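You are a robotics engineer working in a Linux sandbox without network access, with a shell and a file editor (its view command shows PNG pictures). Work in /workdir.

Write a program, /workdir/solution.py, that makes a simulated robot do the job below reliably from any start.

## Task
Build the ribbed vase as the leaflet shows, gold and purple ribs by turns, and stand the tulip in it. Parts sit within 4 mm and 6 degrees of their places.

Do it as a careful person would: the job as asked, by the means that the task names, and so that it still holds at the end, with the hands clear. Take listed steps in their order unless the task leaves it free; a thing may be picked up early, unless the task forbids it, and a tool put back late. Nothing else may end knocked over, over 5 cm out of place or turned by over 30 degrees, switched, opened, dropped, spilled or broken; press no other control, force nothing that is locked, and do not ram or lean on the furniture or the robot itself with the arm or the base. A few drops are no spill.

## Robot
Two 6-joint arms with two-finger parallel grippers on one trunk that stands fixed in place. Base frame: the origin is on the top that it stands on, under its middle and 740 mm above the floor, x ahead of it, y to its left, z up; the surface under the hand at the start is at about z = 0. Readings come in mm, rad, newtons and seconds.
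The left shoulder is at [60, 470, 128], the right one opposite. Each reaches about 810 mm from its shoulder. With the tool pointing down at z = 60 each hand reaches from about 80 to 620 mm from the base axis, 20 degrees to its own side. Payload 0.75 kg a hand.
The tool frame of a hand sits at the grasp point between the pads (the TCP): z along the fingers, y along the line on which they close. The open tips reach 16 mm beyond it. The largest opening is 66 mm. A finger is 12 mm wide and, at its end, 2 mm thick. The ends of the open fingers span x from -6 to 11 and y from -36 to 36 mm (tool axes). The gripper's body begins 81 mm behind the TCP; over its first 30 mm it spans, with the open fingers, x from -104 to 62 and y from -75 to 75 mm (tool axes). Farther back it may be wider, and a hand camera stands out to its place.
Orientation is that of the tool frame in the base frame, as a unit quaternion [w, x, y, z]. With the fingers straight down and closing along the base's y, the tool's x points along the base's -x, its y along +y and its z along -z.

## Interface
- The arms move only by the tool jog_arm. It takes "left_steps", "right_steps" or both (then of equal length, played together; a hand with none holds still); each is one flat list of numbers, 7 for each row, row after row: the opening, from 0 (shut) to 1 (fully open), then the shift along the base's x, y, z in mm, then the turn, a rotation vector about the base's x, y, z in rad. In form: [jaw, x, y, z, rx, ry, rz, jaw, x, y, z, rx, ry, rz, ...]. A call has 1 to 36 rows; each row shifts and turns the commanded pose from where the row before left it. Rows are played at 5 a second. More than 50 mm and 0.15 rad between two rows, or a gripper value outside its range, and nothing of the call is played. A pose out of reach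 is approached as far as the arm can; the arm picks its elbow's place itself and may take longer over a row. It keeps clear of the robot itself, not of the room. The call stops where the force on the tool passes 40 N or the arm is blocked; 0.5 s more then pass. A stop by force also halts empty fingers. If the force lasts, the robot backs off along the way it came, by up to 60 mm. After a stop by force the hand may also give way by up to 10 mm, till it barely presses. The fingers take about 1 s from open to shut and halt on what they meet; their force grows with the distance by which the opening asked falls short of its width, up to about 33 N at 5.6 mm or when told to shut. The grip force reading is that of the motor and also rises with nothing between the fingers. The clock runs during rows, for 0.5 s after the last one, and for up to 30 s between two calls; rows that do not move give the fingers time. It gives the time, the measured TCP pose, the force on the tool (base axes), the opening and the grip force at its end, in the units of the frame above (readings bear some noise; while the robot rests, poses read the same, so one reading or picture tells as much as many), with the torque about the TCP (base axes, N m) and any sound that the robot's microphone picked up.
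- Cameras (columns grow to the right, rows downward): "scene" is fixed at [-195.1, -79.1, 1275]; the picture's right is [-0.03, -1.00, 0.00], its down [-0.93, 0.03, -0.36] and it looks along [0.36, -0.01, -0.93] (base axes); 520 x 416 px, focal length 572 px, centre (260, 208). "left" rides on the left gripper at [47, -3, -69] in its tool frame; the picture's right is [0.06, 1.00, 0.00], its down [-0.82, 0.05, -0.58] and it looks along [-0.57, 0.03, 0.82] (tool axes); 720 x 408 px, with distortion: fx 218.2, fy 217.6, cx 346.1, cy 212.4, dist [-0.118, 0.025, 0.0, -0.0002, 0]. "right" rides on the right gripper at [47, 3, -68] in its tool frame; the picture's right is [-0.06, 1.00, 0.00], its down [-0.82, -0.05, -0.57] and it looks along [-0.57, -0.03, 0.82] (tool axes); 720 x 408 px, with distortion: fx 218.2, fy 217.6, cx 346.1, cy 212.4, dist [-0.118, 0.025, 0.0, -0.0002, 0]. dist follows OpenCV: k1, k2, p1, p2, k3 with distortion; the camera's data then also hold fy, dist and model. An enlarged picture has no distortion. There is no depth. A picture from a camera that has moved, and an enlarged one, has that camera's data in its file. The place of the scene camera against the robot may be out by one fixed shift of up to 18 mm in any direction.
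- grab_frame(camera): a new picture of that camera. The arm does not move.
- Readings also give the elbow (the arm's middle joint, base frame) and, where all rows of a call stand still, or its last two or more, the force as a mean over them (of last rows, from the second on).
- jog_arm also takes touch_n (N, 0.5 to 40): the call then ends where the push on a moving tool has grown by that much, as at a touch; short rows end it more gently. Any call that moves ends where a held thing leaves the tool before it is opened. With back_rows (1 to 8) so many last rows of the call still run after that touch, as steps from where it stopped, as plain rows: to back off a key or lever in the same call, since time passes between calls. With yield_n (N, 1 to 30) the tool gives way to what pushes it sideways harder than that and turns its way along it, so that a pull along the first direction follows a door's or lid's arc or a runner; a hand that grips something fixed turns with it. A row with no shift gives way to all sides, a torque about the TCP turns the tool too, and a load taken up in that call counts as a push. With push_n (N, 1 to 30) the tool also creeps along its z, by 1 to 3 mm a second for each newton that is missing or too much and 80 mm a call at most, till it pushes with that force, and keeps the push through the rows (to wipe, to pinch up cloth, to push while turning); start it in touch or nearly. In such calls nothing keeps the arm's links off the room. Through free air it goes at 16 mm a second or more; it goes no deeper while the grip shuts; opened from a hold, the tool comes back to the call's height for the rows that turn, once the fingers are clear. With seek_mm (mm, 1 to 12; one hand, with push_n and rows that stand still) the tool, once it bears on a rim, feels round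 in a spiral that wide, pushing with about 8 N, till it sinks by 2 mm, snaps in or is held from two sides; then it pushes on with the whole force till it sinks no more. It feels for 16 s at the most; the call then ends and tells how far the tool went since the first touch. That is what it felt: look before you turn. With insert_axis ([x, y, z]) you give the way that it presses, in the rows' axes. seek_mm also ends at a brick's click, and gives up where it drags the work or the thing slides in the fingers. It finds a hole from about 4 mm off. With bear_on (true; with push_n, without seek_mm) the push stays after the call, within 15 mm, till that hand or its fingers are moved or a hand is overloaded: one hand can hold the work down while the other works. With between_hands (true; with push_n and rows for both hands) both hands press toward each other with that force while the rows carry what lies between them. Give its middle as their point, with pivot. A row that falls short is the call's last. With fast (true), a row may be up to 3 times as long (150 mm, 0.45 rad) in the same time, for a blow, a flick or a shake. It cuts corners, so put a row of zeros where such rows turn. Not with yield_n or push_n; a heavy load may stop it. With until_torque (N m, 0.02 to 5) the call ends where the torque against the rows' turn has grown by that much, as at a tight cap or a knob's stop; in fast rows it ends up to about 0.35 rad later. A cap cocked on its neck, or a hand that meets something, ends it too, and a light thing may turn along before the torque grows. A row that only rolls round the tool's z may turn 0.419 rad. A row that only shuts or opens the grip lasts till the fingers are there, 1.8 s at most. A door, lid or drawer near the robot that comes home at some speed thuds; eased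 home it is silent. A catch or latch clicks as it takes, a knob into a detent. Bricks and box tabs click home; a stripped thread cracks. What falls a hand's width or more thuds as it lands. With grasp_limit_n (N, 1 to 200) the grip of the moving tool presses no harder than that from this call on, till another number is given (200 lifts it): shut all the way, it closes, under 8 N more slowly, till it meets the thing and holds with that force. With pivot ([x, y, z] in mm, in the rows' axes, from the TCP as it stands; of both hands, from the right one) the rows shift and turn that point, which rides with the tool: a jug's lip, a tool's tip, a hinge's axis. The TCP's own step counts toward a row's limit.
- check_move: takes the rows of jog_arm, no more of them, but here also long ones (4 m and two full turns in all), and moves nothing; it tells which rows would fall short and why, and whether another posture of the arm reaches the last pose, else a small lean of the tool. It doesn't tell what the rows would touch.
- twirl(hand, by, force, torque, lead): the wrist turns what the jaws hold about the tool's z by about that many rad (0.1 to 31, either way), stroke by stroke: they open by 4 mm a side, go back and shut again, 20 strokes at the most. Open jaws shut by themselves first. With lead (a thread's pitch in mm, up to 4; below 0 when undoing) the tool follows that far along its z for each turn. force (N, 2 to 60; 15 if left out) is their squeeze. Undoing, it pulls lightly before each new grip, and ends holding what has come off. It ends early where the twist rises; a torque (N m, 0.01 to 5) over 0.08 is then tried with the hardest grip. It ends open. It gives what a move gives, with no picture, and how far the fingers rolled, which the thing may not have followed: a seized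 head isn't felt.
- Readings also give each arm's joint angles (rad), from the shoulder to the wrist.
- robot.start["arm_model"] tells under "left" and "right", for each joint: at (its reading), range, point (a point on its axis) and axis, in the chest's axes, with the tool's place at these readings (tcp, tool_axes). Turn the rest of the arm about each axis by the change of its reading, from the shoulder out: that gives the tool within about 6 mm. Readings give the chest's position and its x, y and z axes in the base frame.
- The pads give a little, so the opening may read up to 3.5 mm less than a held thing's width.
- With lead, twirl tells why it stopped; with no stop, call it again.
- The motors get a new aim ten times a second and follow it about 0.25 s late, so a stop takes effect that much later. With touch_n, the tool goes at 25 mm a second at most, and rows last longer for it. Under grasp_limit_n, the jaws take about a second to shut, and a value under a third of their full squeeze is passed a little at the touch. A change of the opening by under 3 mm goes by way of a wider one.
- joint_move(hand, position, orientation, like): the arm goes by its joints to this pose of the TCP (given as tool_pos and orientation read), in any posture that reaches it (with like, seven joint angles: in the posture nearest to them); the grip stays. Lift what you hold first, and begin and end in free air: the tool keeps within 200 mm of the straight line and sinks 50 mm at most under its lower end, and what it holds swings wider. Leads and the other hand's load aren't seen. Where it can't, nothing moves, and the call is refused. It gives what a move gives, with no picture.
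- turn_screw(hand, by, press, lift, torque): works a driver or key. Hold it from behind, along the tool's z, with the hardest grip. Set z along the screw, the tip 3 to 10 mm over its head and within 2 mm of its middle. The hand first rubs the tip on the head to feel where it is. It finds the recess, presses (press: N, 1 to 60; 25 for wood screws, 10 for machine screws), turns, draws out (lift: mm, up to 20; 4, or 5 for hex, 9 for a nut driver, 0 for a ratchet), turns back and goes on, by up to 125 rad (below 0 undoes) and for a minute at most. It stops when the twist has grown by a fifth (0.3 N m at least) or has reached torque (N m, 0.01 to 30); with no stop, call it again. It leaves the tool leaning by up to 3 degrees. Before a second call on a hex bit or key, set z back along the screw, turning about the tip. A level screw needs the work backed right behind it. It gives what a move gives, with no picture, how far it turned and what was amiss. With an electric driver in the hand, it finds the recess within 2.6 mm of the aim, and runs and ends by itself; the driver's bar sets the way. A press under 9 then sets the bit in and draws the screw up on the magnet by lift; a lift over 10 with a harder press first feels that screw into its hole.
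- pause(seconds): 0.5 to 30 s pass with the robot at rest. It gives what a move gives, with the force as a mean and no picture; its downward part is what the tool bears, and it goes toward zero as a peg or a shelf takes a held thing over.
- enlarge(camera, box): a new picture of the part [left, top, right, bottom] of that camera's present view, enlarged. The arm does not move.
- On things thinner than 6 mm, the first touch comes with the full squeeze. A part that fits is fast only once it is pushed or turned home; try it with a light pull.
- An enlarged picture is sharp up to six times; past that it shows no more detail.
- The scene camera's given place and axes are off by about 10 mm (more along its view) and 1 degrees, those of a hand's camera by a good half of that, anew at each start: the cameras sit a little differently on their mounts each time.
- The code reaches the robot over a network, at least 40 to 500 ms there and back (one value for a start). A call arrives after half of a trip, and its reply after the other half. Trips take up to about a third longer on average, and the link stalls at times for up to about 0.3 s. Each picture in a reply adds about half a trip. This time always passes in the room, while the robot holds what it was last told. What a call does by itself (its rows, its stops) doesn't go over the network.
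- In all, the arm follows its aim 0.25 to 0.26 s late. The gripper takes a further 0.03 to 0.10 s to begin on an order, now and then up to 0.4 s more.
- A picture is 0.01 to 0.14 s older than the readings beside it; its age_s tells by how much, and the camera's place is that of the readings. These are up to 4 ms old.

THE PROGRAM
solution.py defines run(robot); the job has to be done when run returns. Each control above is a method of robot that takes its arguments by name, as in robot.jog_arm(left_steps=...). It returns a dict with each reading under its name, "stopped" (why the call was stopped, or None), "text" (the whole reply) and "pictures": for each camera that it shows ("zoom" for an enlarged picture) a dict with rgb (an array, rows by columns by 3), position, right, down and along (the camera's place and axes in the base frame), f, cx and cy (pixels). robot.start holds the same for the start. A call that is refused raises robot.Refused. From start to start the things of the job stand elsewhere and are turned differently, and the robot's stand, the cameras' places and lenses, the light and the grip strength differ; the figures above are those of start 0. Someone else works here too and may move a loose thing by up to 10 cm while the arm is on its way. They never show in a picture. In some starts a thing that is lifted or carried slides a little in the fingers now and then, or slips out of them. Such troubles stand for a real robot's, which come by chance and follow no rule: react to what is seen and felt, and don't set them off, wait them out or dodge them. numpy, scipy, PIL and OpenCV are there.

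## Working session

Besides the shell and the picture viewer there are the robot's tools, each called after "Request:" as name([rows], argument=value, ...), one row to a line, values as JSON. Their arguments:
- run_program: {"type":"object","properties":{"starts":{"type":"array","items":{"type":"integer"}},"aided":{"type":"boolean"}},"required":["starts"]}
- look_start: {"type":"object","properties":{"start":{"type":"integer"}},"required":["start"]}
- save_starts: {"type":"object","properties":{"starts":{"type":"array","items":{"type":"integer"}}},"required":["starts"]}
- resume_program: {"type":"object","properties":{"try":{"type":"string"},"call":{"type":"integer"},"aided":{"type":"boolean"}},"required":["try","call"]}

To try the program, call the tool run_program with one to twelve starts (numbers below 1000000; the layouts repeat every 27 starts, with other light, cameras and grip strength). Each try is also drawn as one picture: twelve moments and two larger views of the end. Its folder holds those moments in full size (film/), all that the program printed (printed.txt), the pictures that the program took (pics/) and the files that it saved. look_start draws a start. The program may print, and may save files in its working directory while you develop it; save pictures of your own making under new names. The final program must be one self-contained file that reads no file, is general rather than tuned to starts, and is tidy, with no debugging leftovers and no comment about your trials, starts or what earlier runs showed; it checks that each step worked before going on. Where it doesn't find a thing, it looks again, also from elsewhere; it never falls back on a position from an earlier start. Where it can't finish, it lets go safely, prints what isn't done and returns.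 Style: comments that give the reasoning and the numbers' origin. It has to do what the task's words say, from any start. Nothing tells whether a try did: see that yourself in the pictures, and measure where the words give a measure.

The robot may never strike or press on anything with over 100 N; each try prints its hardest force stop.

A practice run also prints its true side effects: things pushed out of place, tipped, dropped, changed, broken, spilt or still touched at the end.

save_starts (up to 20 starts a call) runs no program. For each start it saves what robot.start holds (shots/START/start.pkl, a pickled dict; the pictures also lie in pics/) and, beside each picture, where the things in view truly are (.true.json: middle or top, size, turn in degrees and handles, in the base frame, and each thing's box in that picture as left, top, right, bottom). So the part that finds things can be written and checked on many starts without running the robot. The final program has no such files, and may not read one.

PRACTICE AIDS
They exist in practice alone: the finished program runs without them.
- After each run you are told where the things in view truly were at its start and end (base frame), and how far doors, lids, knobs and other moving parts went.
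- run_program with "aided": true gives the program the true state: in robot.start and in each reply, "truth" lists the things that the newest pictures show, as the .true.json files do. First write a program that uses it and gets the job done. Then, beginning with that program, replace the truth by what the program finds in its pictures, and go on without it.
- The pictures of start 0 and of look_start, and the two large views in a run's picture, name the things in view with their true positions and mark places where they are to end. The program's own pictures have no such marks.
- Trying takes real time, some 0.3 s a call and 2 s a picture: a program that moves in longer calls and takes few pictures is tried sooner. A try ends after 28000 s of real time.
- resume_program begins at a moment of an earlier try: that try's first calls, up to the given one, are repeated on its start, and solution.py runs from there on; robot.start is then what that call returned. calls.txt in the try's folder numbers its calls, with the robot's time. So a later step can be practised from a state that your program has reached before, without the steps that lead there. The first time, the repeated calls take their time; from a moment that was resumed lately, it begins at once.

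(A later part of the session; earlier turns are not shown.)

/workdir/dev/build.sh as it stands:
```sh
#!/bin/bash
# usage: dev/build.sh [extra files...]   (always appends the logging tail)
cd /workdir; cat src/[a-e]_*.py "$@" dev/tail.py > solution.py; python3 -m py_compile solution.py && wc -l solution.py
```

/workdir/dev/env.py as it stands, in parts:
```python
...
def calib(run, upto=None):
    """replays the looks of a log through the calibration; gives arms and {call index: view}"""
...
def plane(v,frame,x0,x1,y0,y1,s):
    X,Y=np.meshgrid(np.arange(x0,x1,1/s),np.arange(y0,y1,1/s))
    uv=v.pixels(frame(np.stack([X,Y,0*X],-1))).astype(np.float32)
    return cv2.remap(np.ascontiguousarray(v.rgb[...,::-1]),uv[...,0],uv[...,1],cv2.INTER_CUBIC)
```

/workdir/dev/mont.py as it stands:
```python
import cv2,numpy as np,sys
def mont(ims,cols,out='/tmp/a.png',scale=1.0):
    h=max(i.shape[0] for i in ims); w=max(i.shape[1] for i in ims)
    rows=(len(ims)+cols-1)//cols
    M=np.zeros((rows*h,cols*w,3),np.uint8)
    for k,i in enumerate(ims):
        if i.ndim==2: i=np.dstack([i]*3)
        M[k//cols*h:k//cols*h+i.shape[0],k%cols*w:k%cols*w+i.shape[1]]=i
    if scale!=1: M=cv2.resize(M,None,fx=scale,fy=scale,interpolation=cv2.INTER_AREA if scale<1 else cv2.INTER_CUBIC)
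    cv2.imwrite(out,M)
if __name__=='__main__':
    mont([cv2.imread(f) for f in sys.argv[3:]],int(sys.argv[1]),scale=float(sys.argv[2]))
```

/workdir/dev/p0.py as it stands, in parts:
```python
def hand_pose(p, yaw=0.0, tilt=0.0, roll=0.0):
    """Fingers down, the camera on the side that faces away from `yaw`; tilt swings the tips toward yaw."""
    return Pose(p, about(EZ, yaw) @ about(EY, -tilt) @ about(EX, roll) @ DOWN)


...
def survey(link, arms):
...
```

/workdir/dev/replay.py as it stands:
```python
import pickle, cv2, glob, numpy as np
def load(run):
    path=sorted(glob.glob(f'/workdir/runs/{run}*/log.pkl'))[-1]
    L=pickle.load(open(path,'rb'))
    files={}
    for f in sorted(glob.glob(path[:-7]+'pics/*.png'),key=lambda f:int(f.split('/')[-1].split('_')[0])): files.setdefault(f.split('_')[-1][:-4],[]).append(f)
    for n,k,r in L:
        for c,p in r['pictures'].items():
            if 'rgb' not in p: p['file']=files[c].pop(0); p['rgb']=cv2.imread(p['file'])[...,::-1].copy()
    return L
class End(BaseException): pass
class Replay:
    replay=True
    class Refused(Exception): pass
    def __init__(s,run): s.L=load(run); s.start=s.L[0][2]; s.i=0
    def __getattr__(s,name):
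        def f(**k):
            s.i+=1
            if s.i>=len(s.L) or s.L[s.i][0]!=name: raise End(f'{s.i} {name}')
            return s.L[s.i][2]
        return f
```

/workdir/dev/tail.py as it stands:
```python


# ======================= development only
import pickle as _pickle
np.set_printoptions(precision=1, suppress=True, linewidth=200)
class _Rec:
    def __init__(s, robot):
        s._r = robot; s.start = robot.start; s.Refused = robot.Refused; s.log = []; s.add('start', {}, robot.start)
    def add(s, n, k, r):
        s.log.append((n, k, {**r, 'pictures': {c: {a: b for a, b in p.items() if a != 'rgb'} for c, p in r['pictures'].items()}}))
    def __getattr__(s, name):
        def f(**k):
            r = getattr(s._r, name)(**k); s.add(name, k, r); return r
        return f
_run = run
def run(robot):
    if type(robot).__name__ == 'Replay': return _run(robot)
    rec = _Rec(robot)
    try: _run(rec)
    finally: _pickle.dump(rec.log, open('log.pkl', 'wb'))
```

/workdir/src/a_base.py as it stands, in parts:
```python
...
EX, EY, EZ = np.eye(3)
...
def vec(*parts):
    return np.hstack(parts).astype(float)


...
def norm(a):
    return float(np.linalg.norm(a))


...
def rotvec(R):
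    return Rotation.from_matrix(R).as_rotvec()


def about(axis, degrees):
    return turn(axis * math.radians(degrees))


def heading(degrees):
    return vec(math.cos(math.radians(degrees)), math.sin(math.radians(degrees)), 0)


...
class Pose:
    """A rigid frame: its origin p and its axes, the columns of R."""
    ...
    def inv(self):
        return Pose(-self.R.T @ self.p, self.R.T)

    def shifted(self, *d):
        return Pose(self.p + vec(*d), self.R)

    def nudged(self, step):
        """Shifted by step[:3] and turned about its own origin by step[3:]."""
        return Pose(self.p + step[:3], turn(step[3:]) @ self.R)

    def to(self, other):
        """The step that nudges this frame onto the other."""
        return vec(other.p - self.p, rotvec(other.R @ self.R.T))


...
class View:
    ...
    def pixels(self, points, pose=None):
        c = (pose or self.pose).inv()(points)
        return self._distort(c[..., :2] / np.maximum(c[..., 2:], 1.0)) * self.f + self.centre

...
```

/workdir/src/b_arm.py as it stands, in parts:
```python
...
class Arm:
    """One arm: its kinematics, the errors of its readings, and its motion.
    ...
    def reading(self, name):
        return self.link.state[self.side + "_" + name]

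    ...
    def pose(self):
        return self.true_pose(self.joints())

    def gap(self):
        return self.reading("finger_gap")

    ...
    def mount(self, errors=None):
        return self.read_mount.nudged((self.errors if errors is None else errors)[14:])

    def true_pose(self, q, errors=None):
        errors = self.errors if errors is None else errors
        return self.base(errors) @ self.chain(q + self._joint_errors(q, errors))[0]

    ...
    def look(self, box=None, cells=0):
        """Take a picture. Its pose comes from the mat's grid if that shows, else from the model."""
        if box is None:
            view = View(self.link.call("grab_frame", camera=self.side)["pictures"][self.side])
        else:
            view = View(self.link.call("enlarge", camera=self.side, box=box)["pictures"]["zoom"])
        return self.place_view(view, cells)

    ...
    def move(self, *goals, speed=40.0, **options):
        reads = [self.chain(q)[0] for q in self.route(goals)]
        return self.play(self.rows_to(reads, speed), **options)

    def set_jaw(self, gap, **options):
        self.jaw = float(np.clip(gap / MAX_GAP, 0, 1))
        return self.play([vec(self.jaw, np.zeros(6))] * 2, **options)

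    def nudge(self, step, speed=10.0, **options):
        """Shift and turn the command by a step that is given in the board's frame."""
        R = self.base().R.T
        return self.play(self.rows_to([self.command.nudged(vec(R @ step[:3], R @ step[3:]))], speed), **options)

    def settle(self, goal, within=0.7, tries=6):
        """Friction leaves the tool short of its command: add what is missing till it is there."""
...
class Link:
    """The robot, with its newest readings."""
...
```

View /tmp/a.png

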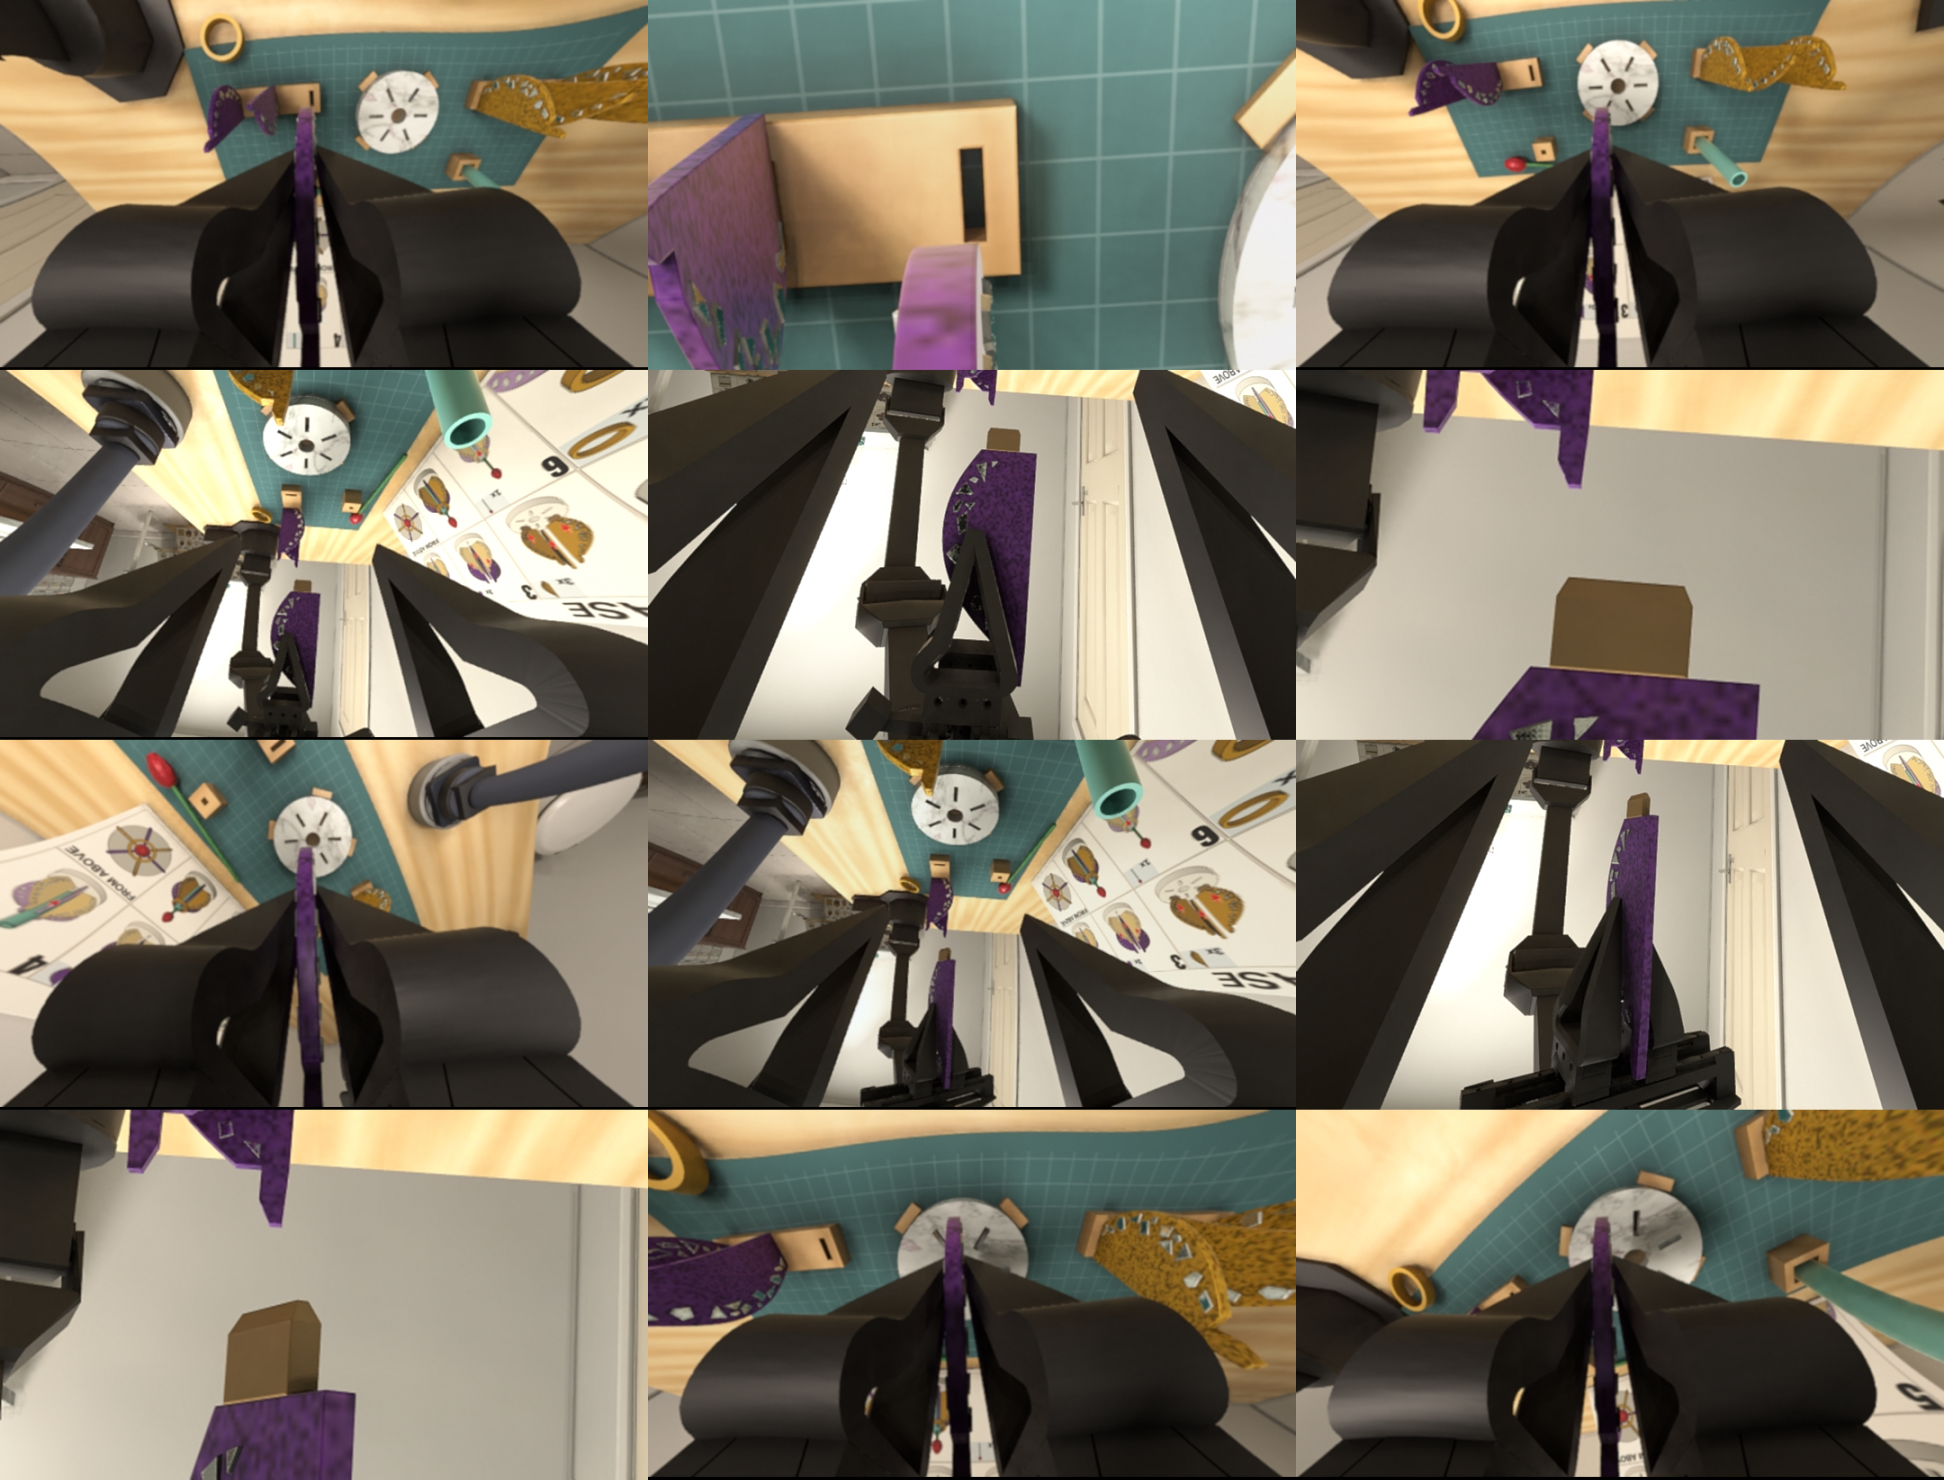

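```bash
cd /workdir; cat > /tmp/b.py <<'E'
exec(open('/workdir/dev/env.py').read())
L,A,V=calib('010')
Z=[v for v in V.values() if v.zoom]
def grid(im,x0,x1,y0,y1,s,st):
    for x in range(x0,x1,st): cv2.line(im,((x-x0)*s,0),((x-x0)*s,5000),(0,0,255) if x==0 else (255,128,0),1); cv2.putText(im,str(x),((x-x0)*s,12),0,.4,(0,0,0))
    for z in range(y0,y1,st): cv2.line(im,(0,(z-y0)*s),(5000,(z-y0)*s),(0,0,255) if z==0 else (255,128,0),1); cv2.putText(im,str(z),(0,(z-y0)*s),0,.4,(0,0,0))
    return im
ims=[]
for v,box,s,st,pl in ((Z[1],(-50,50,-90,100),4,10,0),(Z[2],(-40,10,56,94),16,2,0),(Z[0],(-60,-10,-154,-116),16,2,2),(Z[4],(-20,30,56,94),16,2,1)):
    T=A['right'].true_pose(v.q['right']); e=T.inv()(v.pose.p); print(e,v.fixed)
    F=T@Pose([0,2.5*np.sign(e[1]),0],np.array([[1,0,0],[0,0,1],[0,-1,0]]).T)
    if pl==1: F=T@Pose([-21,0,0],np.array([[0,1,0],[0,0,1],[1,0,0]]).T)
    if pl==2: F=Pose([0,0,27])
    im=plane(v,F,*box,s); im=np.clip(im*1.3,0,255).astype(np.uint8)
    ims.append(grid(im,*box,s,st))
mont(ims,2,out='/tmp/b.png')
E
python3 /tmp/b.py
```

```text
[-11.4 245.4  37.6] False
[-11.4 245.4  37.6] False
[ 45.5   1.9 -69.3] True
[-219.1  109.1   37.2] False
```

View /tmp/b.png

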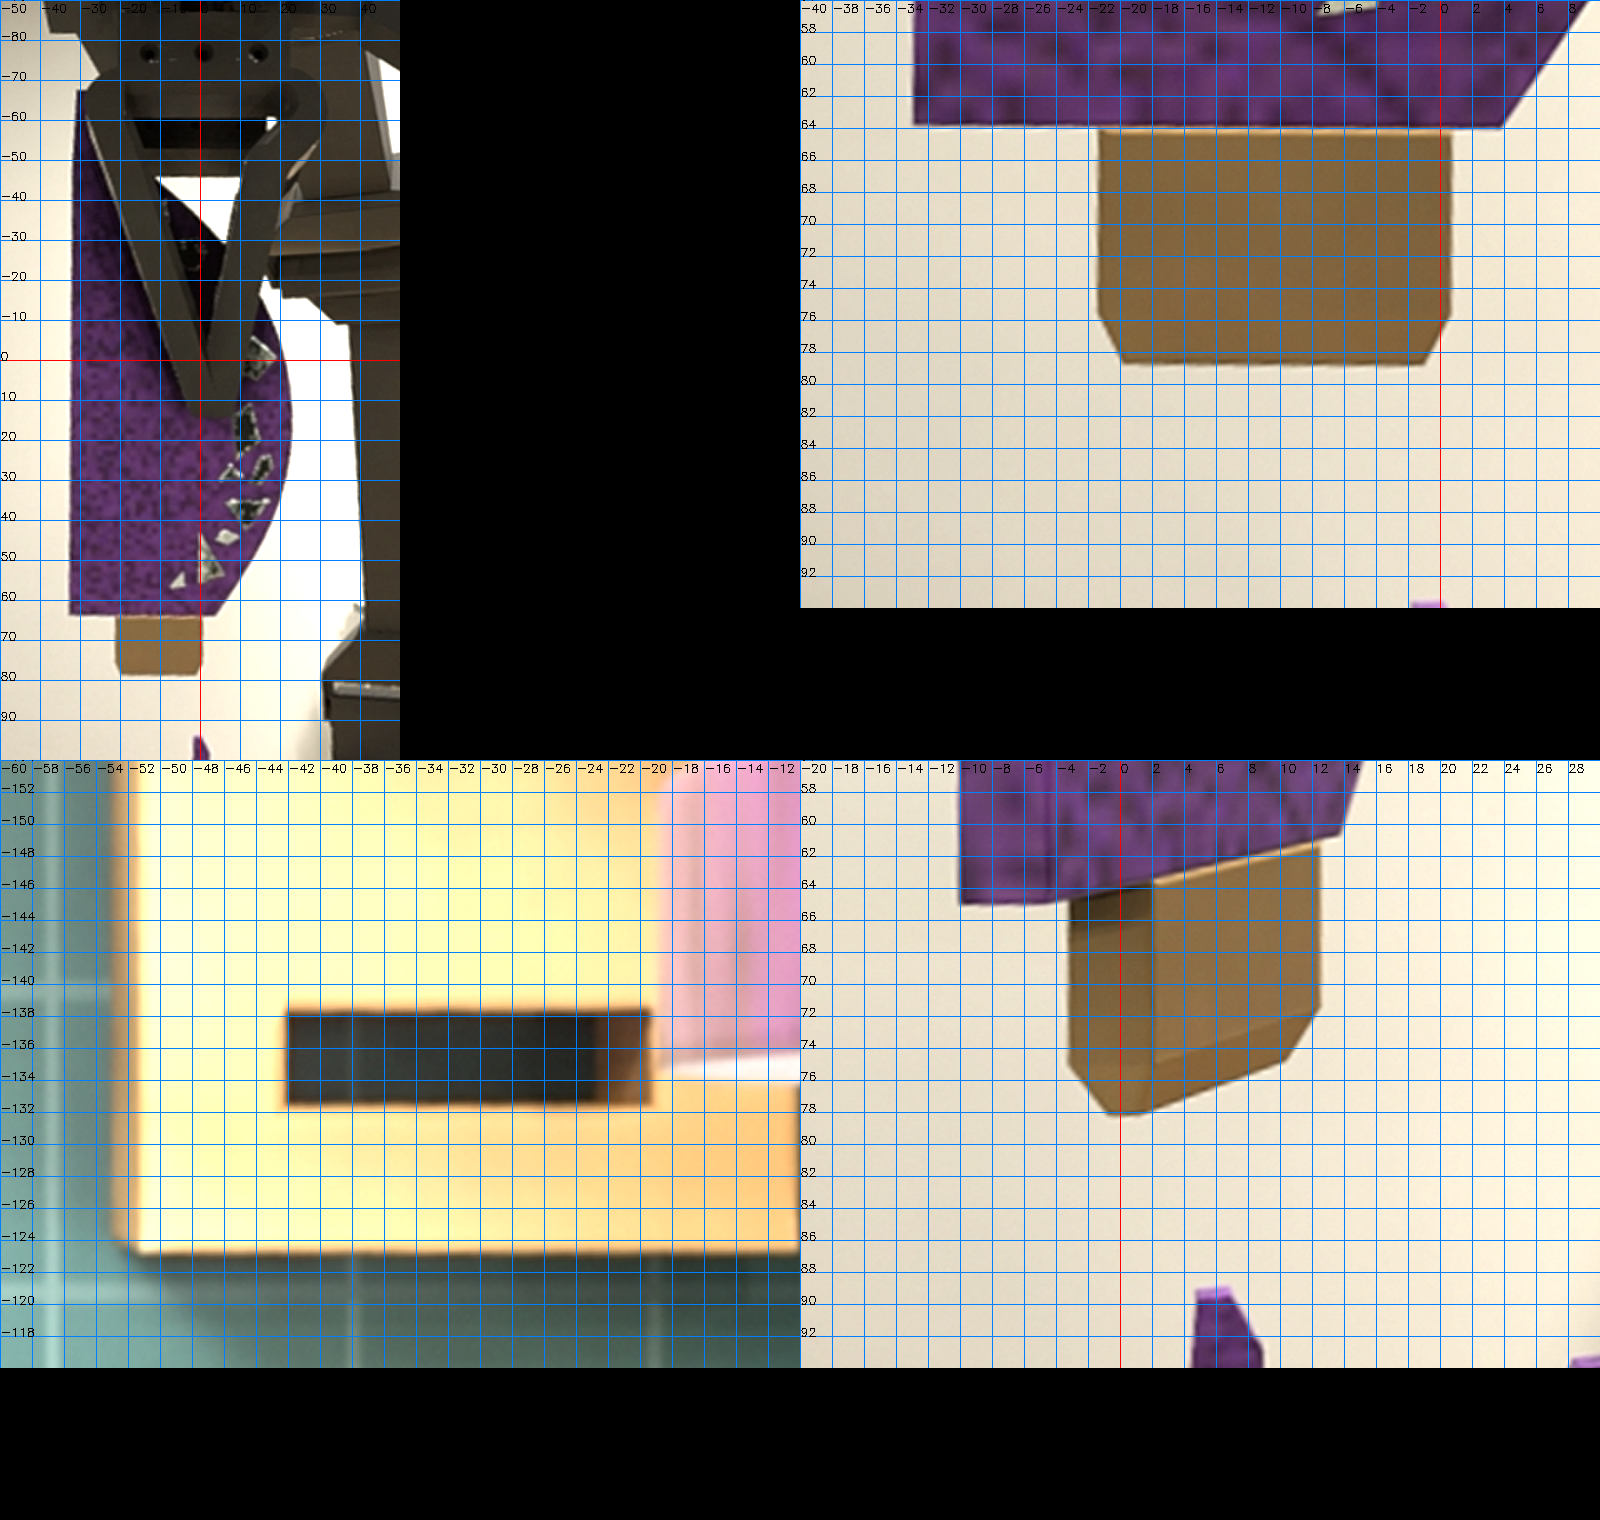

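```bash
cd /workdir; cat > dev/p3.py <<'E'
def zoom_at(arm, v, c, half):
    uv = v.pixels(np.array(c, float)); w = 220 * half / norm(v.pose.p - c)
    uv = np.clip(uv, w, v.size - w)
    return arm.look([int(uv[0] - w), int(uv[1] - w), int(uv[0] + w), int(uv[1] + w)])

def run(robot):
    link = Link(robot)
    L, R = arms = [Arm(link, "left"), Arm(link, "right")]
    survey(link, arms)
    T = {t['name']: np.array(t['centre']) for t in robot.start['truth']}
    F = T['teal vase tube'] - [100, 150, 87]
    L.move(hand_pose((60, 280, 260), -45))
    R.move(hand_pose((-38, -135, 215)))
    R.set_jaw(26)
    R.look()
    g = hand_pose((-38, -135, 175)); R.move(g); R.settle(g, 1.5); v = R.look()
    g = hand_pose((-38, -135, 92)); R.move(g, speed=15), R.settle(g)
    R.set_jaw(0); v = R.look(); print('gap', R.gap(), v.fixed, v.tool.to(g))
    seat = v.pose.inv() @ Pose((-30, -135, 26), about(EZ, 180))
    zoom_at(R, v, v.tool((15, 0, 10)), 25)
    R.move(hand_pose((-38, -135, 135)), speed=8); v = R.look()
    zoom_at(R, v, v.tool((15, 0, 10)), 25)
    slot = Pose(36.2 * heading(210) + [0, 0, 30], about(EZ, 210))
    grip = lambda: R.mount() @ seat
    R.move(slot.shifted(0, 0, 40) @ grip().inv())
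    for off in ((0, 0), (0, 1.5), (0, -3), (3, 0), (-1.5, 0), (0, 0)):
        goal = slot @ Pose(vec(off, 0))
        R.move(goal.shifted(0, 0, 36) @ grip().inv(), speed=10)
        v = R.look()
        res = (R.pose() @ R.mount()).to(v.pose)
        now = lambda: (R.pose() @ R.mount()).nudged(res) @ seat
        print('off', off, v.fixed, res[:3], R.gap())
        for h in (27, 22, 19, 17, 12, 9, 4, -1, -3):
            want = goal.shifted(0, 0, h)
            cur = now()
            if h < 17: want = Pose(vec(cur.p[:2], cur.p[2] - 4), cur.R)
            step = (cur @ grip().inv()).to(want @ grip().inv())
            s = R.nudge(step, speed=3)
            e = slot.inv() @ now()
            print('   ', h, e(np.array([0, 0, -15.])), np.degrees(rotvec(e.R)), R.reading('wrist_force'), s)
            if h < 17 and cur.p[2] - now().p[2] < 1 and R.reading('wrist_force')[2] > 28: break
        if off == (0, -3): zoom_at(R, v, v.tool((15, 0, 10)), 25)
        last = off
        if off != (0, 0) or len(R.fixes) < 15:
            R.nudge(vec(0, 0, 42, 0, 0, 0), speed=6); print('   up', (slot.inv() @ now()).p, [t['centre'] - F for t in link.state['truth'] if 'purple' in t['name']][:1])
    R.set_jaw(26); R.nudge(vec(0, 0, 130, 0, 0, 0), speed=15); v = R.look(); zoom_at(R, v, slot.p + [0, 0, 50], 70)
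    R.set_jaw(66)
    for name, half in (('red glitter tulip', 120), ('gold vase collar', 45)):
        c = T[name] - F
        for yaw in (0, 90):
            R.move(hand_pose(vec((c + 30 * heading(yaw))[:2], 215), yaw)); v = R.look(); zoom_at(R, v, c, half)
    L.move(hand_pose((110, 280, 215), -90, 35)); v = L.look(); zoom_at(L, v, [100, 150, 100], 70)
E
dev/build.sh dev/p0.py dev/p3.py
```

```text
691 solution.py
```

Request:
run_program(starts=[2], aided=true)

```text
start 2: the program ran to its end; ended at 161 s after 131 calls; force stops 0; side effects: none; picture: runs/011_start2/film.png
truly, at the start (base frame, mm): gold vase rib middle [180.0, 85.0, 84.0], turned -180.0 degrees; purple vase rib middle [180.0, -185.0, 84.0], turned -180.0 degrees; gold vase rib middle [190.0, 140.0, 84.0], turned 0.0 degrees; purple vase rib middle [190.0, -240.0, 84.0], turned 0.0 degrees; gold vase rib middle [180.0, 195.0, 84.0], turned -180.0 degrees; purple vase rib middle [180.0, -295.0, 84.0], turned -180.0 degrees; teal vase tube middle [315.0, 100.0, 87.0], turned -90.0 degrees; gold vase collar middle [96.0, -304.0, 14.0], turned -170.0 degrees; red glitter tulip middle [358.0, -171.0, 19.0], turned -9.0 degrees; marble vase foot middle [215.0, -50.0, 19.0], turned -90.0 degrees; teal project board middle [240.0, -50.0, 22.0], turned -90.0 degrees; vase leaflet middle [510.0, -50.0, 133.0], turned -90.0 degrees
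truly, at the end (base frame, mm): gold vase rib middle [180.0, 85.0, 84.0], turned 180.0 degrees; purple vase rib middle [55.0, -98.0, 6.0], turned -36.0 degrees; gold vase rib middle [190.0, 140.0, 84.0], turned 0.0 degrees; purple vase rib middle [190.0, -240.0, 84.0], turned 0.0 degrees; gold vase rib middle [180.0, 195.0, 84.0], turned 180.0 degrees; purple vase rib middle [180.0, -295.0, 84.0], turned 180.0 degrees; teal vase tube middle [315.0, 100.0, 87.0], turned -90.0 degrees; gold vase collar middle [96.0, -304.0, 14.0], turned -170.0 degrees; red glitter tulip middle [358.0, -171.0, 19.0], turned -9.0 degrees; marble vase foot middle [215.0, -51.0, 19.0], turned -90.0 degrees; teal project board middle [240.0, -50.0, 22.0], turned -90.0 degrees; vase leaflet middle [510.0, -50.0, 133.0], turned -90.0 degrees
 0.  -2.1 17.2] [-0.3  0.2 -0. ] [-1.3, -5.4, -1.6] None
    22 [-4.4 -6.6 15.8] [-1.2  1.1  0.1] [0.1, 1.8, 4.9] None
    19 [ 0.8 -3.   3.2] [ 0.1 -0.3  0. ] [0.8, 1.0, 5.6] None
    17 [ 0.1 -2.1  1.1] [ 0.4  0.1 -0.1] [1.8, 3.0, 5.1] None
    12 [ 0.4 -1.9 -0.9] [0.2 0.1 0.1] [0.4, 2.2, 10.2] None
    9 [ 0.6 -2.6 -1.8] [0.2 0.3 0.1] [0.5, 4.1, 17.8] None
    4 [ 0.7 -3.3 -2.5] [-0.1  0.3  0.1] [-1.1, 1.5, 22.7] None
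    -1 [ 0.9 -4.3 -3.7] [-0.2  0.6  0.2] [-0.2, 0.8, 25.0] None
    -3 [  0.9  -2.7 -15.2] [0.3 0.2 0.1] [0.5, 1.2, 13.1] None
   up [ 3.6  1.8 18.7] [array([-37., -23., 107.])]
off (3, 0) True [ 0.5 -0.2 -0. ] 5.5
    27 [ 4.4  1.7 12.4] [-0.2 -0.3  0.1] [3.5, 13.4, 1.2] None
    22 [ 1.8 -0.2 11.5] [-0.5  0.3  0. ] [3.2, 8.5, 2.2] None
    19 [ 2.2 -0.8  7.7] [-0.5  0.8  0.1] [2.4, 7.3, 2.3] None
    17 [ 2.4 -0.5  7.3] [-0.4  0.8  0.1] [1.2, 1.5, 2.8] None
    12 [ 2.6 -0.6  4.8] [-0.5  0.8 -0. ] [-0.2, 0.0, 3.2] None
    9 [ 2.6 -0.8  1.4] [-0.5  0.7 -0.2] [1.6, 2.7, 5.2] None
    4 [ 2.3 -0.9 -1.9] [-0.5  0.8 -0.2] [0.8, 1.8, 5.1] None
    -1 [ 2.1 -0.  -5.8] [-0.5  0.9 -0.2] [0.5, 2.5, 5.1] None
    -3 [  2.1  -0.2 -10.1] [-0.4  0.8 -0.2] [1.3, 1.4, 5.4] None
   up [ 5.7  3.8 25.4] [array([-39., -26., 114.])]
off (-1.5, 0) True [0.2 0.1 0. ] 5.8
    27 [-0.9  2.3 11.8] [ 0.3 -0.4 -0.1] [1.4, 1.8, -4.5] None
    22 [-5.4 -3.  12.4] [-0.6  0.8  0.1] [3.6, 8.5, 0.9] None
    19 [-2.2 -0.7  5.6] [-0.5  0.4  0. ] [3.4, 10.9, 1.7] None
    17 [-1.6 -0.2  5.5] [-0.4  0.4  0. ] [1.5, 2.8, 0.5] None
    12 [-2.  -0.8  4.7] [-0.6  0.4  0. ] [2.3, 5.6, 2.8] None
    9 [-2.5 -1.7  2.7] [-0.8  0.7  0.1] [1.1, 3.3, 4.3] None
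    4 [-2.1 -1.2  0. ] [-0.8  0.7  0. ] [1.2, 3.2, 4.4] None
    -1 [-2.2 -2.1 -0.9] [-1.   0.9  0.1] [0.9, 4.7, 13.5] None
    -3 [-2.3 -3.2 -0.9] [-1.3  1.1  0.2] [0.6, 3.4, 19.9] None
   up [ 1.   1.  33.4] [array([-36., -23., 122.])]
off (0, 0) True [ 0.2 -0.2 -0.2] 5.7
    27 [-0.2  0.6 14. ] [-0.1 -0.2 -0.4] [3.7, 11.1, 3.1] None
    22 [-0.3  0.5  7.9] [-0.3  0.3 -0.3] [4.2, 10.2, 1.6] None
    19 [-0.6 -0.   7.2] [-0.4  0.3  0.1] [2.5, 7.3, 3.6] None
    17 [-0.5 -1.6  7.2] [-0.4  0.8  0.3] [0.6, -1.1, 1.8] None
    12 [ 0.1 -1.3  4.9] [-0.3  0.7  0.3] [1.2, 2.4, 4.6] None
    9 [-0.1 -1.3  1.4] [-0.4  0.9  0.3] [0.6, 2.0, 5.2] None
    4 [-0.5 -1.7 -1.2] [-0.4  0.9  0.3] [0.7, 3.0, 11.7] None
    -1 [-0.5 -2.7 -1.4] [-0.6  1.   0.3] [1.1, 4.7, 19.1] None
    -3 [-0.9 -3.6 -1.5] [-1.   1.4  0.5] [-0.3, 2.5, 24.4] None
```

```bash
cd /workdir; sed -n 7,42p runs/011_start2/printed.txt; python3 dev/mont.py 3 0.9 $(ls runs/011_start2/pics/*.png | tail -12)
```

```text
gap 5.6 True [-1.6 -0.4  1.4  0.  -0.   0. ]
off (0, 0) True [-0.   0.5 -0.4] 5.6
    27 [-2.1 -1.  14.7] [-0.5  0.2  0.4] [0.6, 0.5, 3.9] None
    22 [-0.3 -1.4  7.8] [-0.2  0.3  0.4] [0.7, 1.9, 5.2] None
    19 [ 1.  -0.7  3.3] [0.  0.1 0.1] [0.4, 2.6, 5.8] None
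    17 [ 1.  -0.3  0.6] [ 0.3 -0.  -0.1] [-1.0, -3.1, 1.8] None
    12 [ 0.5 -0.9 -2.1] [ 0.2  0.  -0.1] [-0.1, 3.1, 4.2] None
    9 [-0.2 -1.1 -4.7] [ 0.1  0.1 -0.2] [-0.1, 2.0, 6.3] None
    4 [-0.  -1.4 -8.9] [ 0.1  0.  -0.2] [0.0, 2.8, 5.5] None
    -1 [  0.3  -1.5 -13. ] [ 0.   0.2 -0.2] [-0.2, 2.8, 5.5] None
    -3 [  0.1  -1.3 -14.8] [ 0.   0.2 -0.2] [0.9, 5.0, 13.8] None
   up [ 4.7  4.  19.3] [array([-36., -25., 107.])]
off (0, 1.5) True [ 0.6  0.4 -0.2] 5.3
    27 [ 0.8  2.  12.2] [-0.3 -0.2  0.2] [4.4, 14.1, 0.1] None
    22 [-1.3  0.8 11.1] [-0.7  0.3  0.2] [3.7, 9.7, 1.9] None
    19 [-0.8  1.6  9.2] [-0.2  0.7  0.2] [2.0, 4.0, 2.9] None
    17 [-1.1  1.1  7.4] [-0.4  0.8 -0.2] [-0.9, 0.2, 4.1] None
    12 [-1.7  0.3  4.6] [-0.5  0.8 -0.3] [1.1, 1.5, 5.3] None
    9 [-1.2  0.8  1. ] [-0.5  0.8 -0.3] [1.4, 2.3, 4.8] None
    4 [-1.5 -0.5 -0.8] [-0.7  0.9 -0.3] [0.7, 4.8, 17.0] None
    -1 [-1.9 -1.6 -0.9] [-1.   1.3 -0.2] [1.0, 3.9, 20.8] None
    -3 [-2.3 -3.2 -0.7] [-1.4  1.7 -0.3] [0.1, 2.8, 24.9] None
   up [ 2.7  3.  30.6] [array([-36., -25., 119.])]
off (0, -3) True [ 0.2  0.4 -0.1] 5.6
    27 [ 0.  -2.1 17.2] [-0.3  0.2 -0. ] [-1.3, -5.4, -1.6] None
    22 [-4.4 -6.6 15.8] [-1.2  1.1  0.1] [0.1, 1.8, 4.9] None
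    19 [ 0.8 -3.   3.2] [ 0.1 -0.3  0. ] [0.8, 1.0, 5.6] None
    17 [ 0.1 -2.1  1.1] [ 0.4  0.1 -0.1] [1.8, 3.0, 5.1] None
    12 [ 0.4 -1.9 -0.9] [0.2 0.1 0.1] [0.4, 2.2, 10.2] None
    9 [ 0.6 -2.6 -1.8] [0.2 0.3 0.1] [0.5, 4.1, 17.8] None
    4 [ 0.7 -3.3 -2.5] [-0.1  0.3  0.1] [-1.1, 1.5, 22.7] None
    -1 [ 0.9 -4.3 -3.7] [-0.2  0.6  0.2] [-0.2, 0.8, 25.0] None
    -3 [  0.9  -2.7 -15.2] [0.3 0.2 0.1] [0.5, 1.2, 13.1] None
   up [ 3.6  1.8 18.7] [array([-37., -23., 107.])]
off (3, 0) True [ 0.5 -0.2 -0. ] 5.5
    27 [ 4.4  1.7 12.4] [-0.2 -0.3  0.1] [3.5, 13.4, 1.2] None
```

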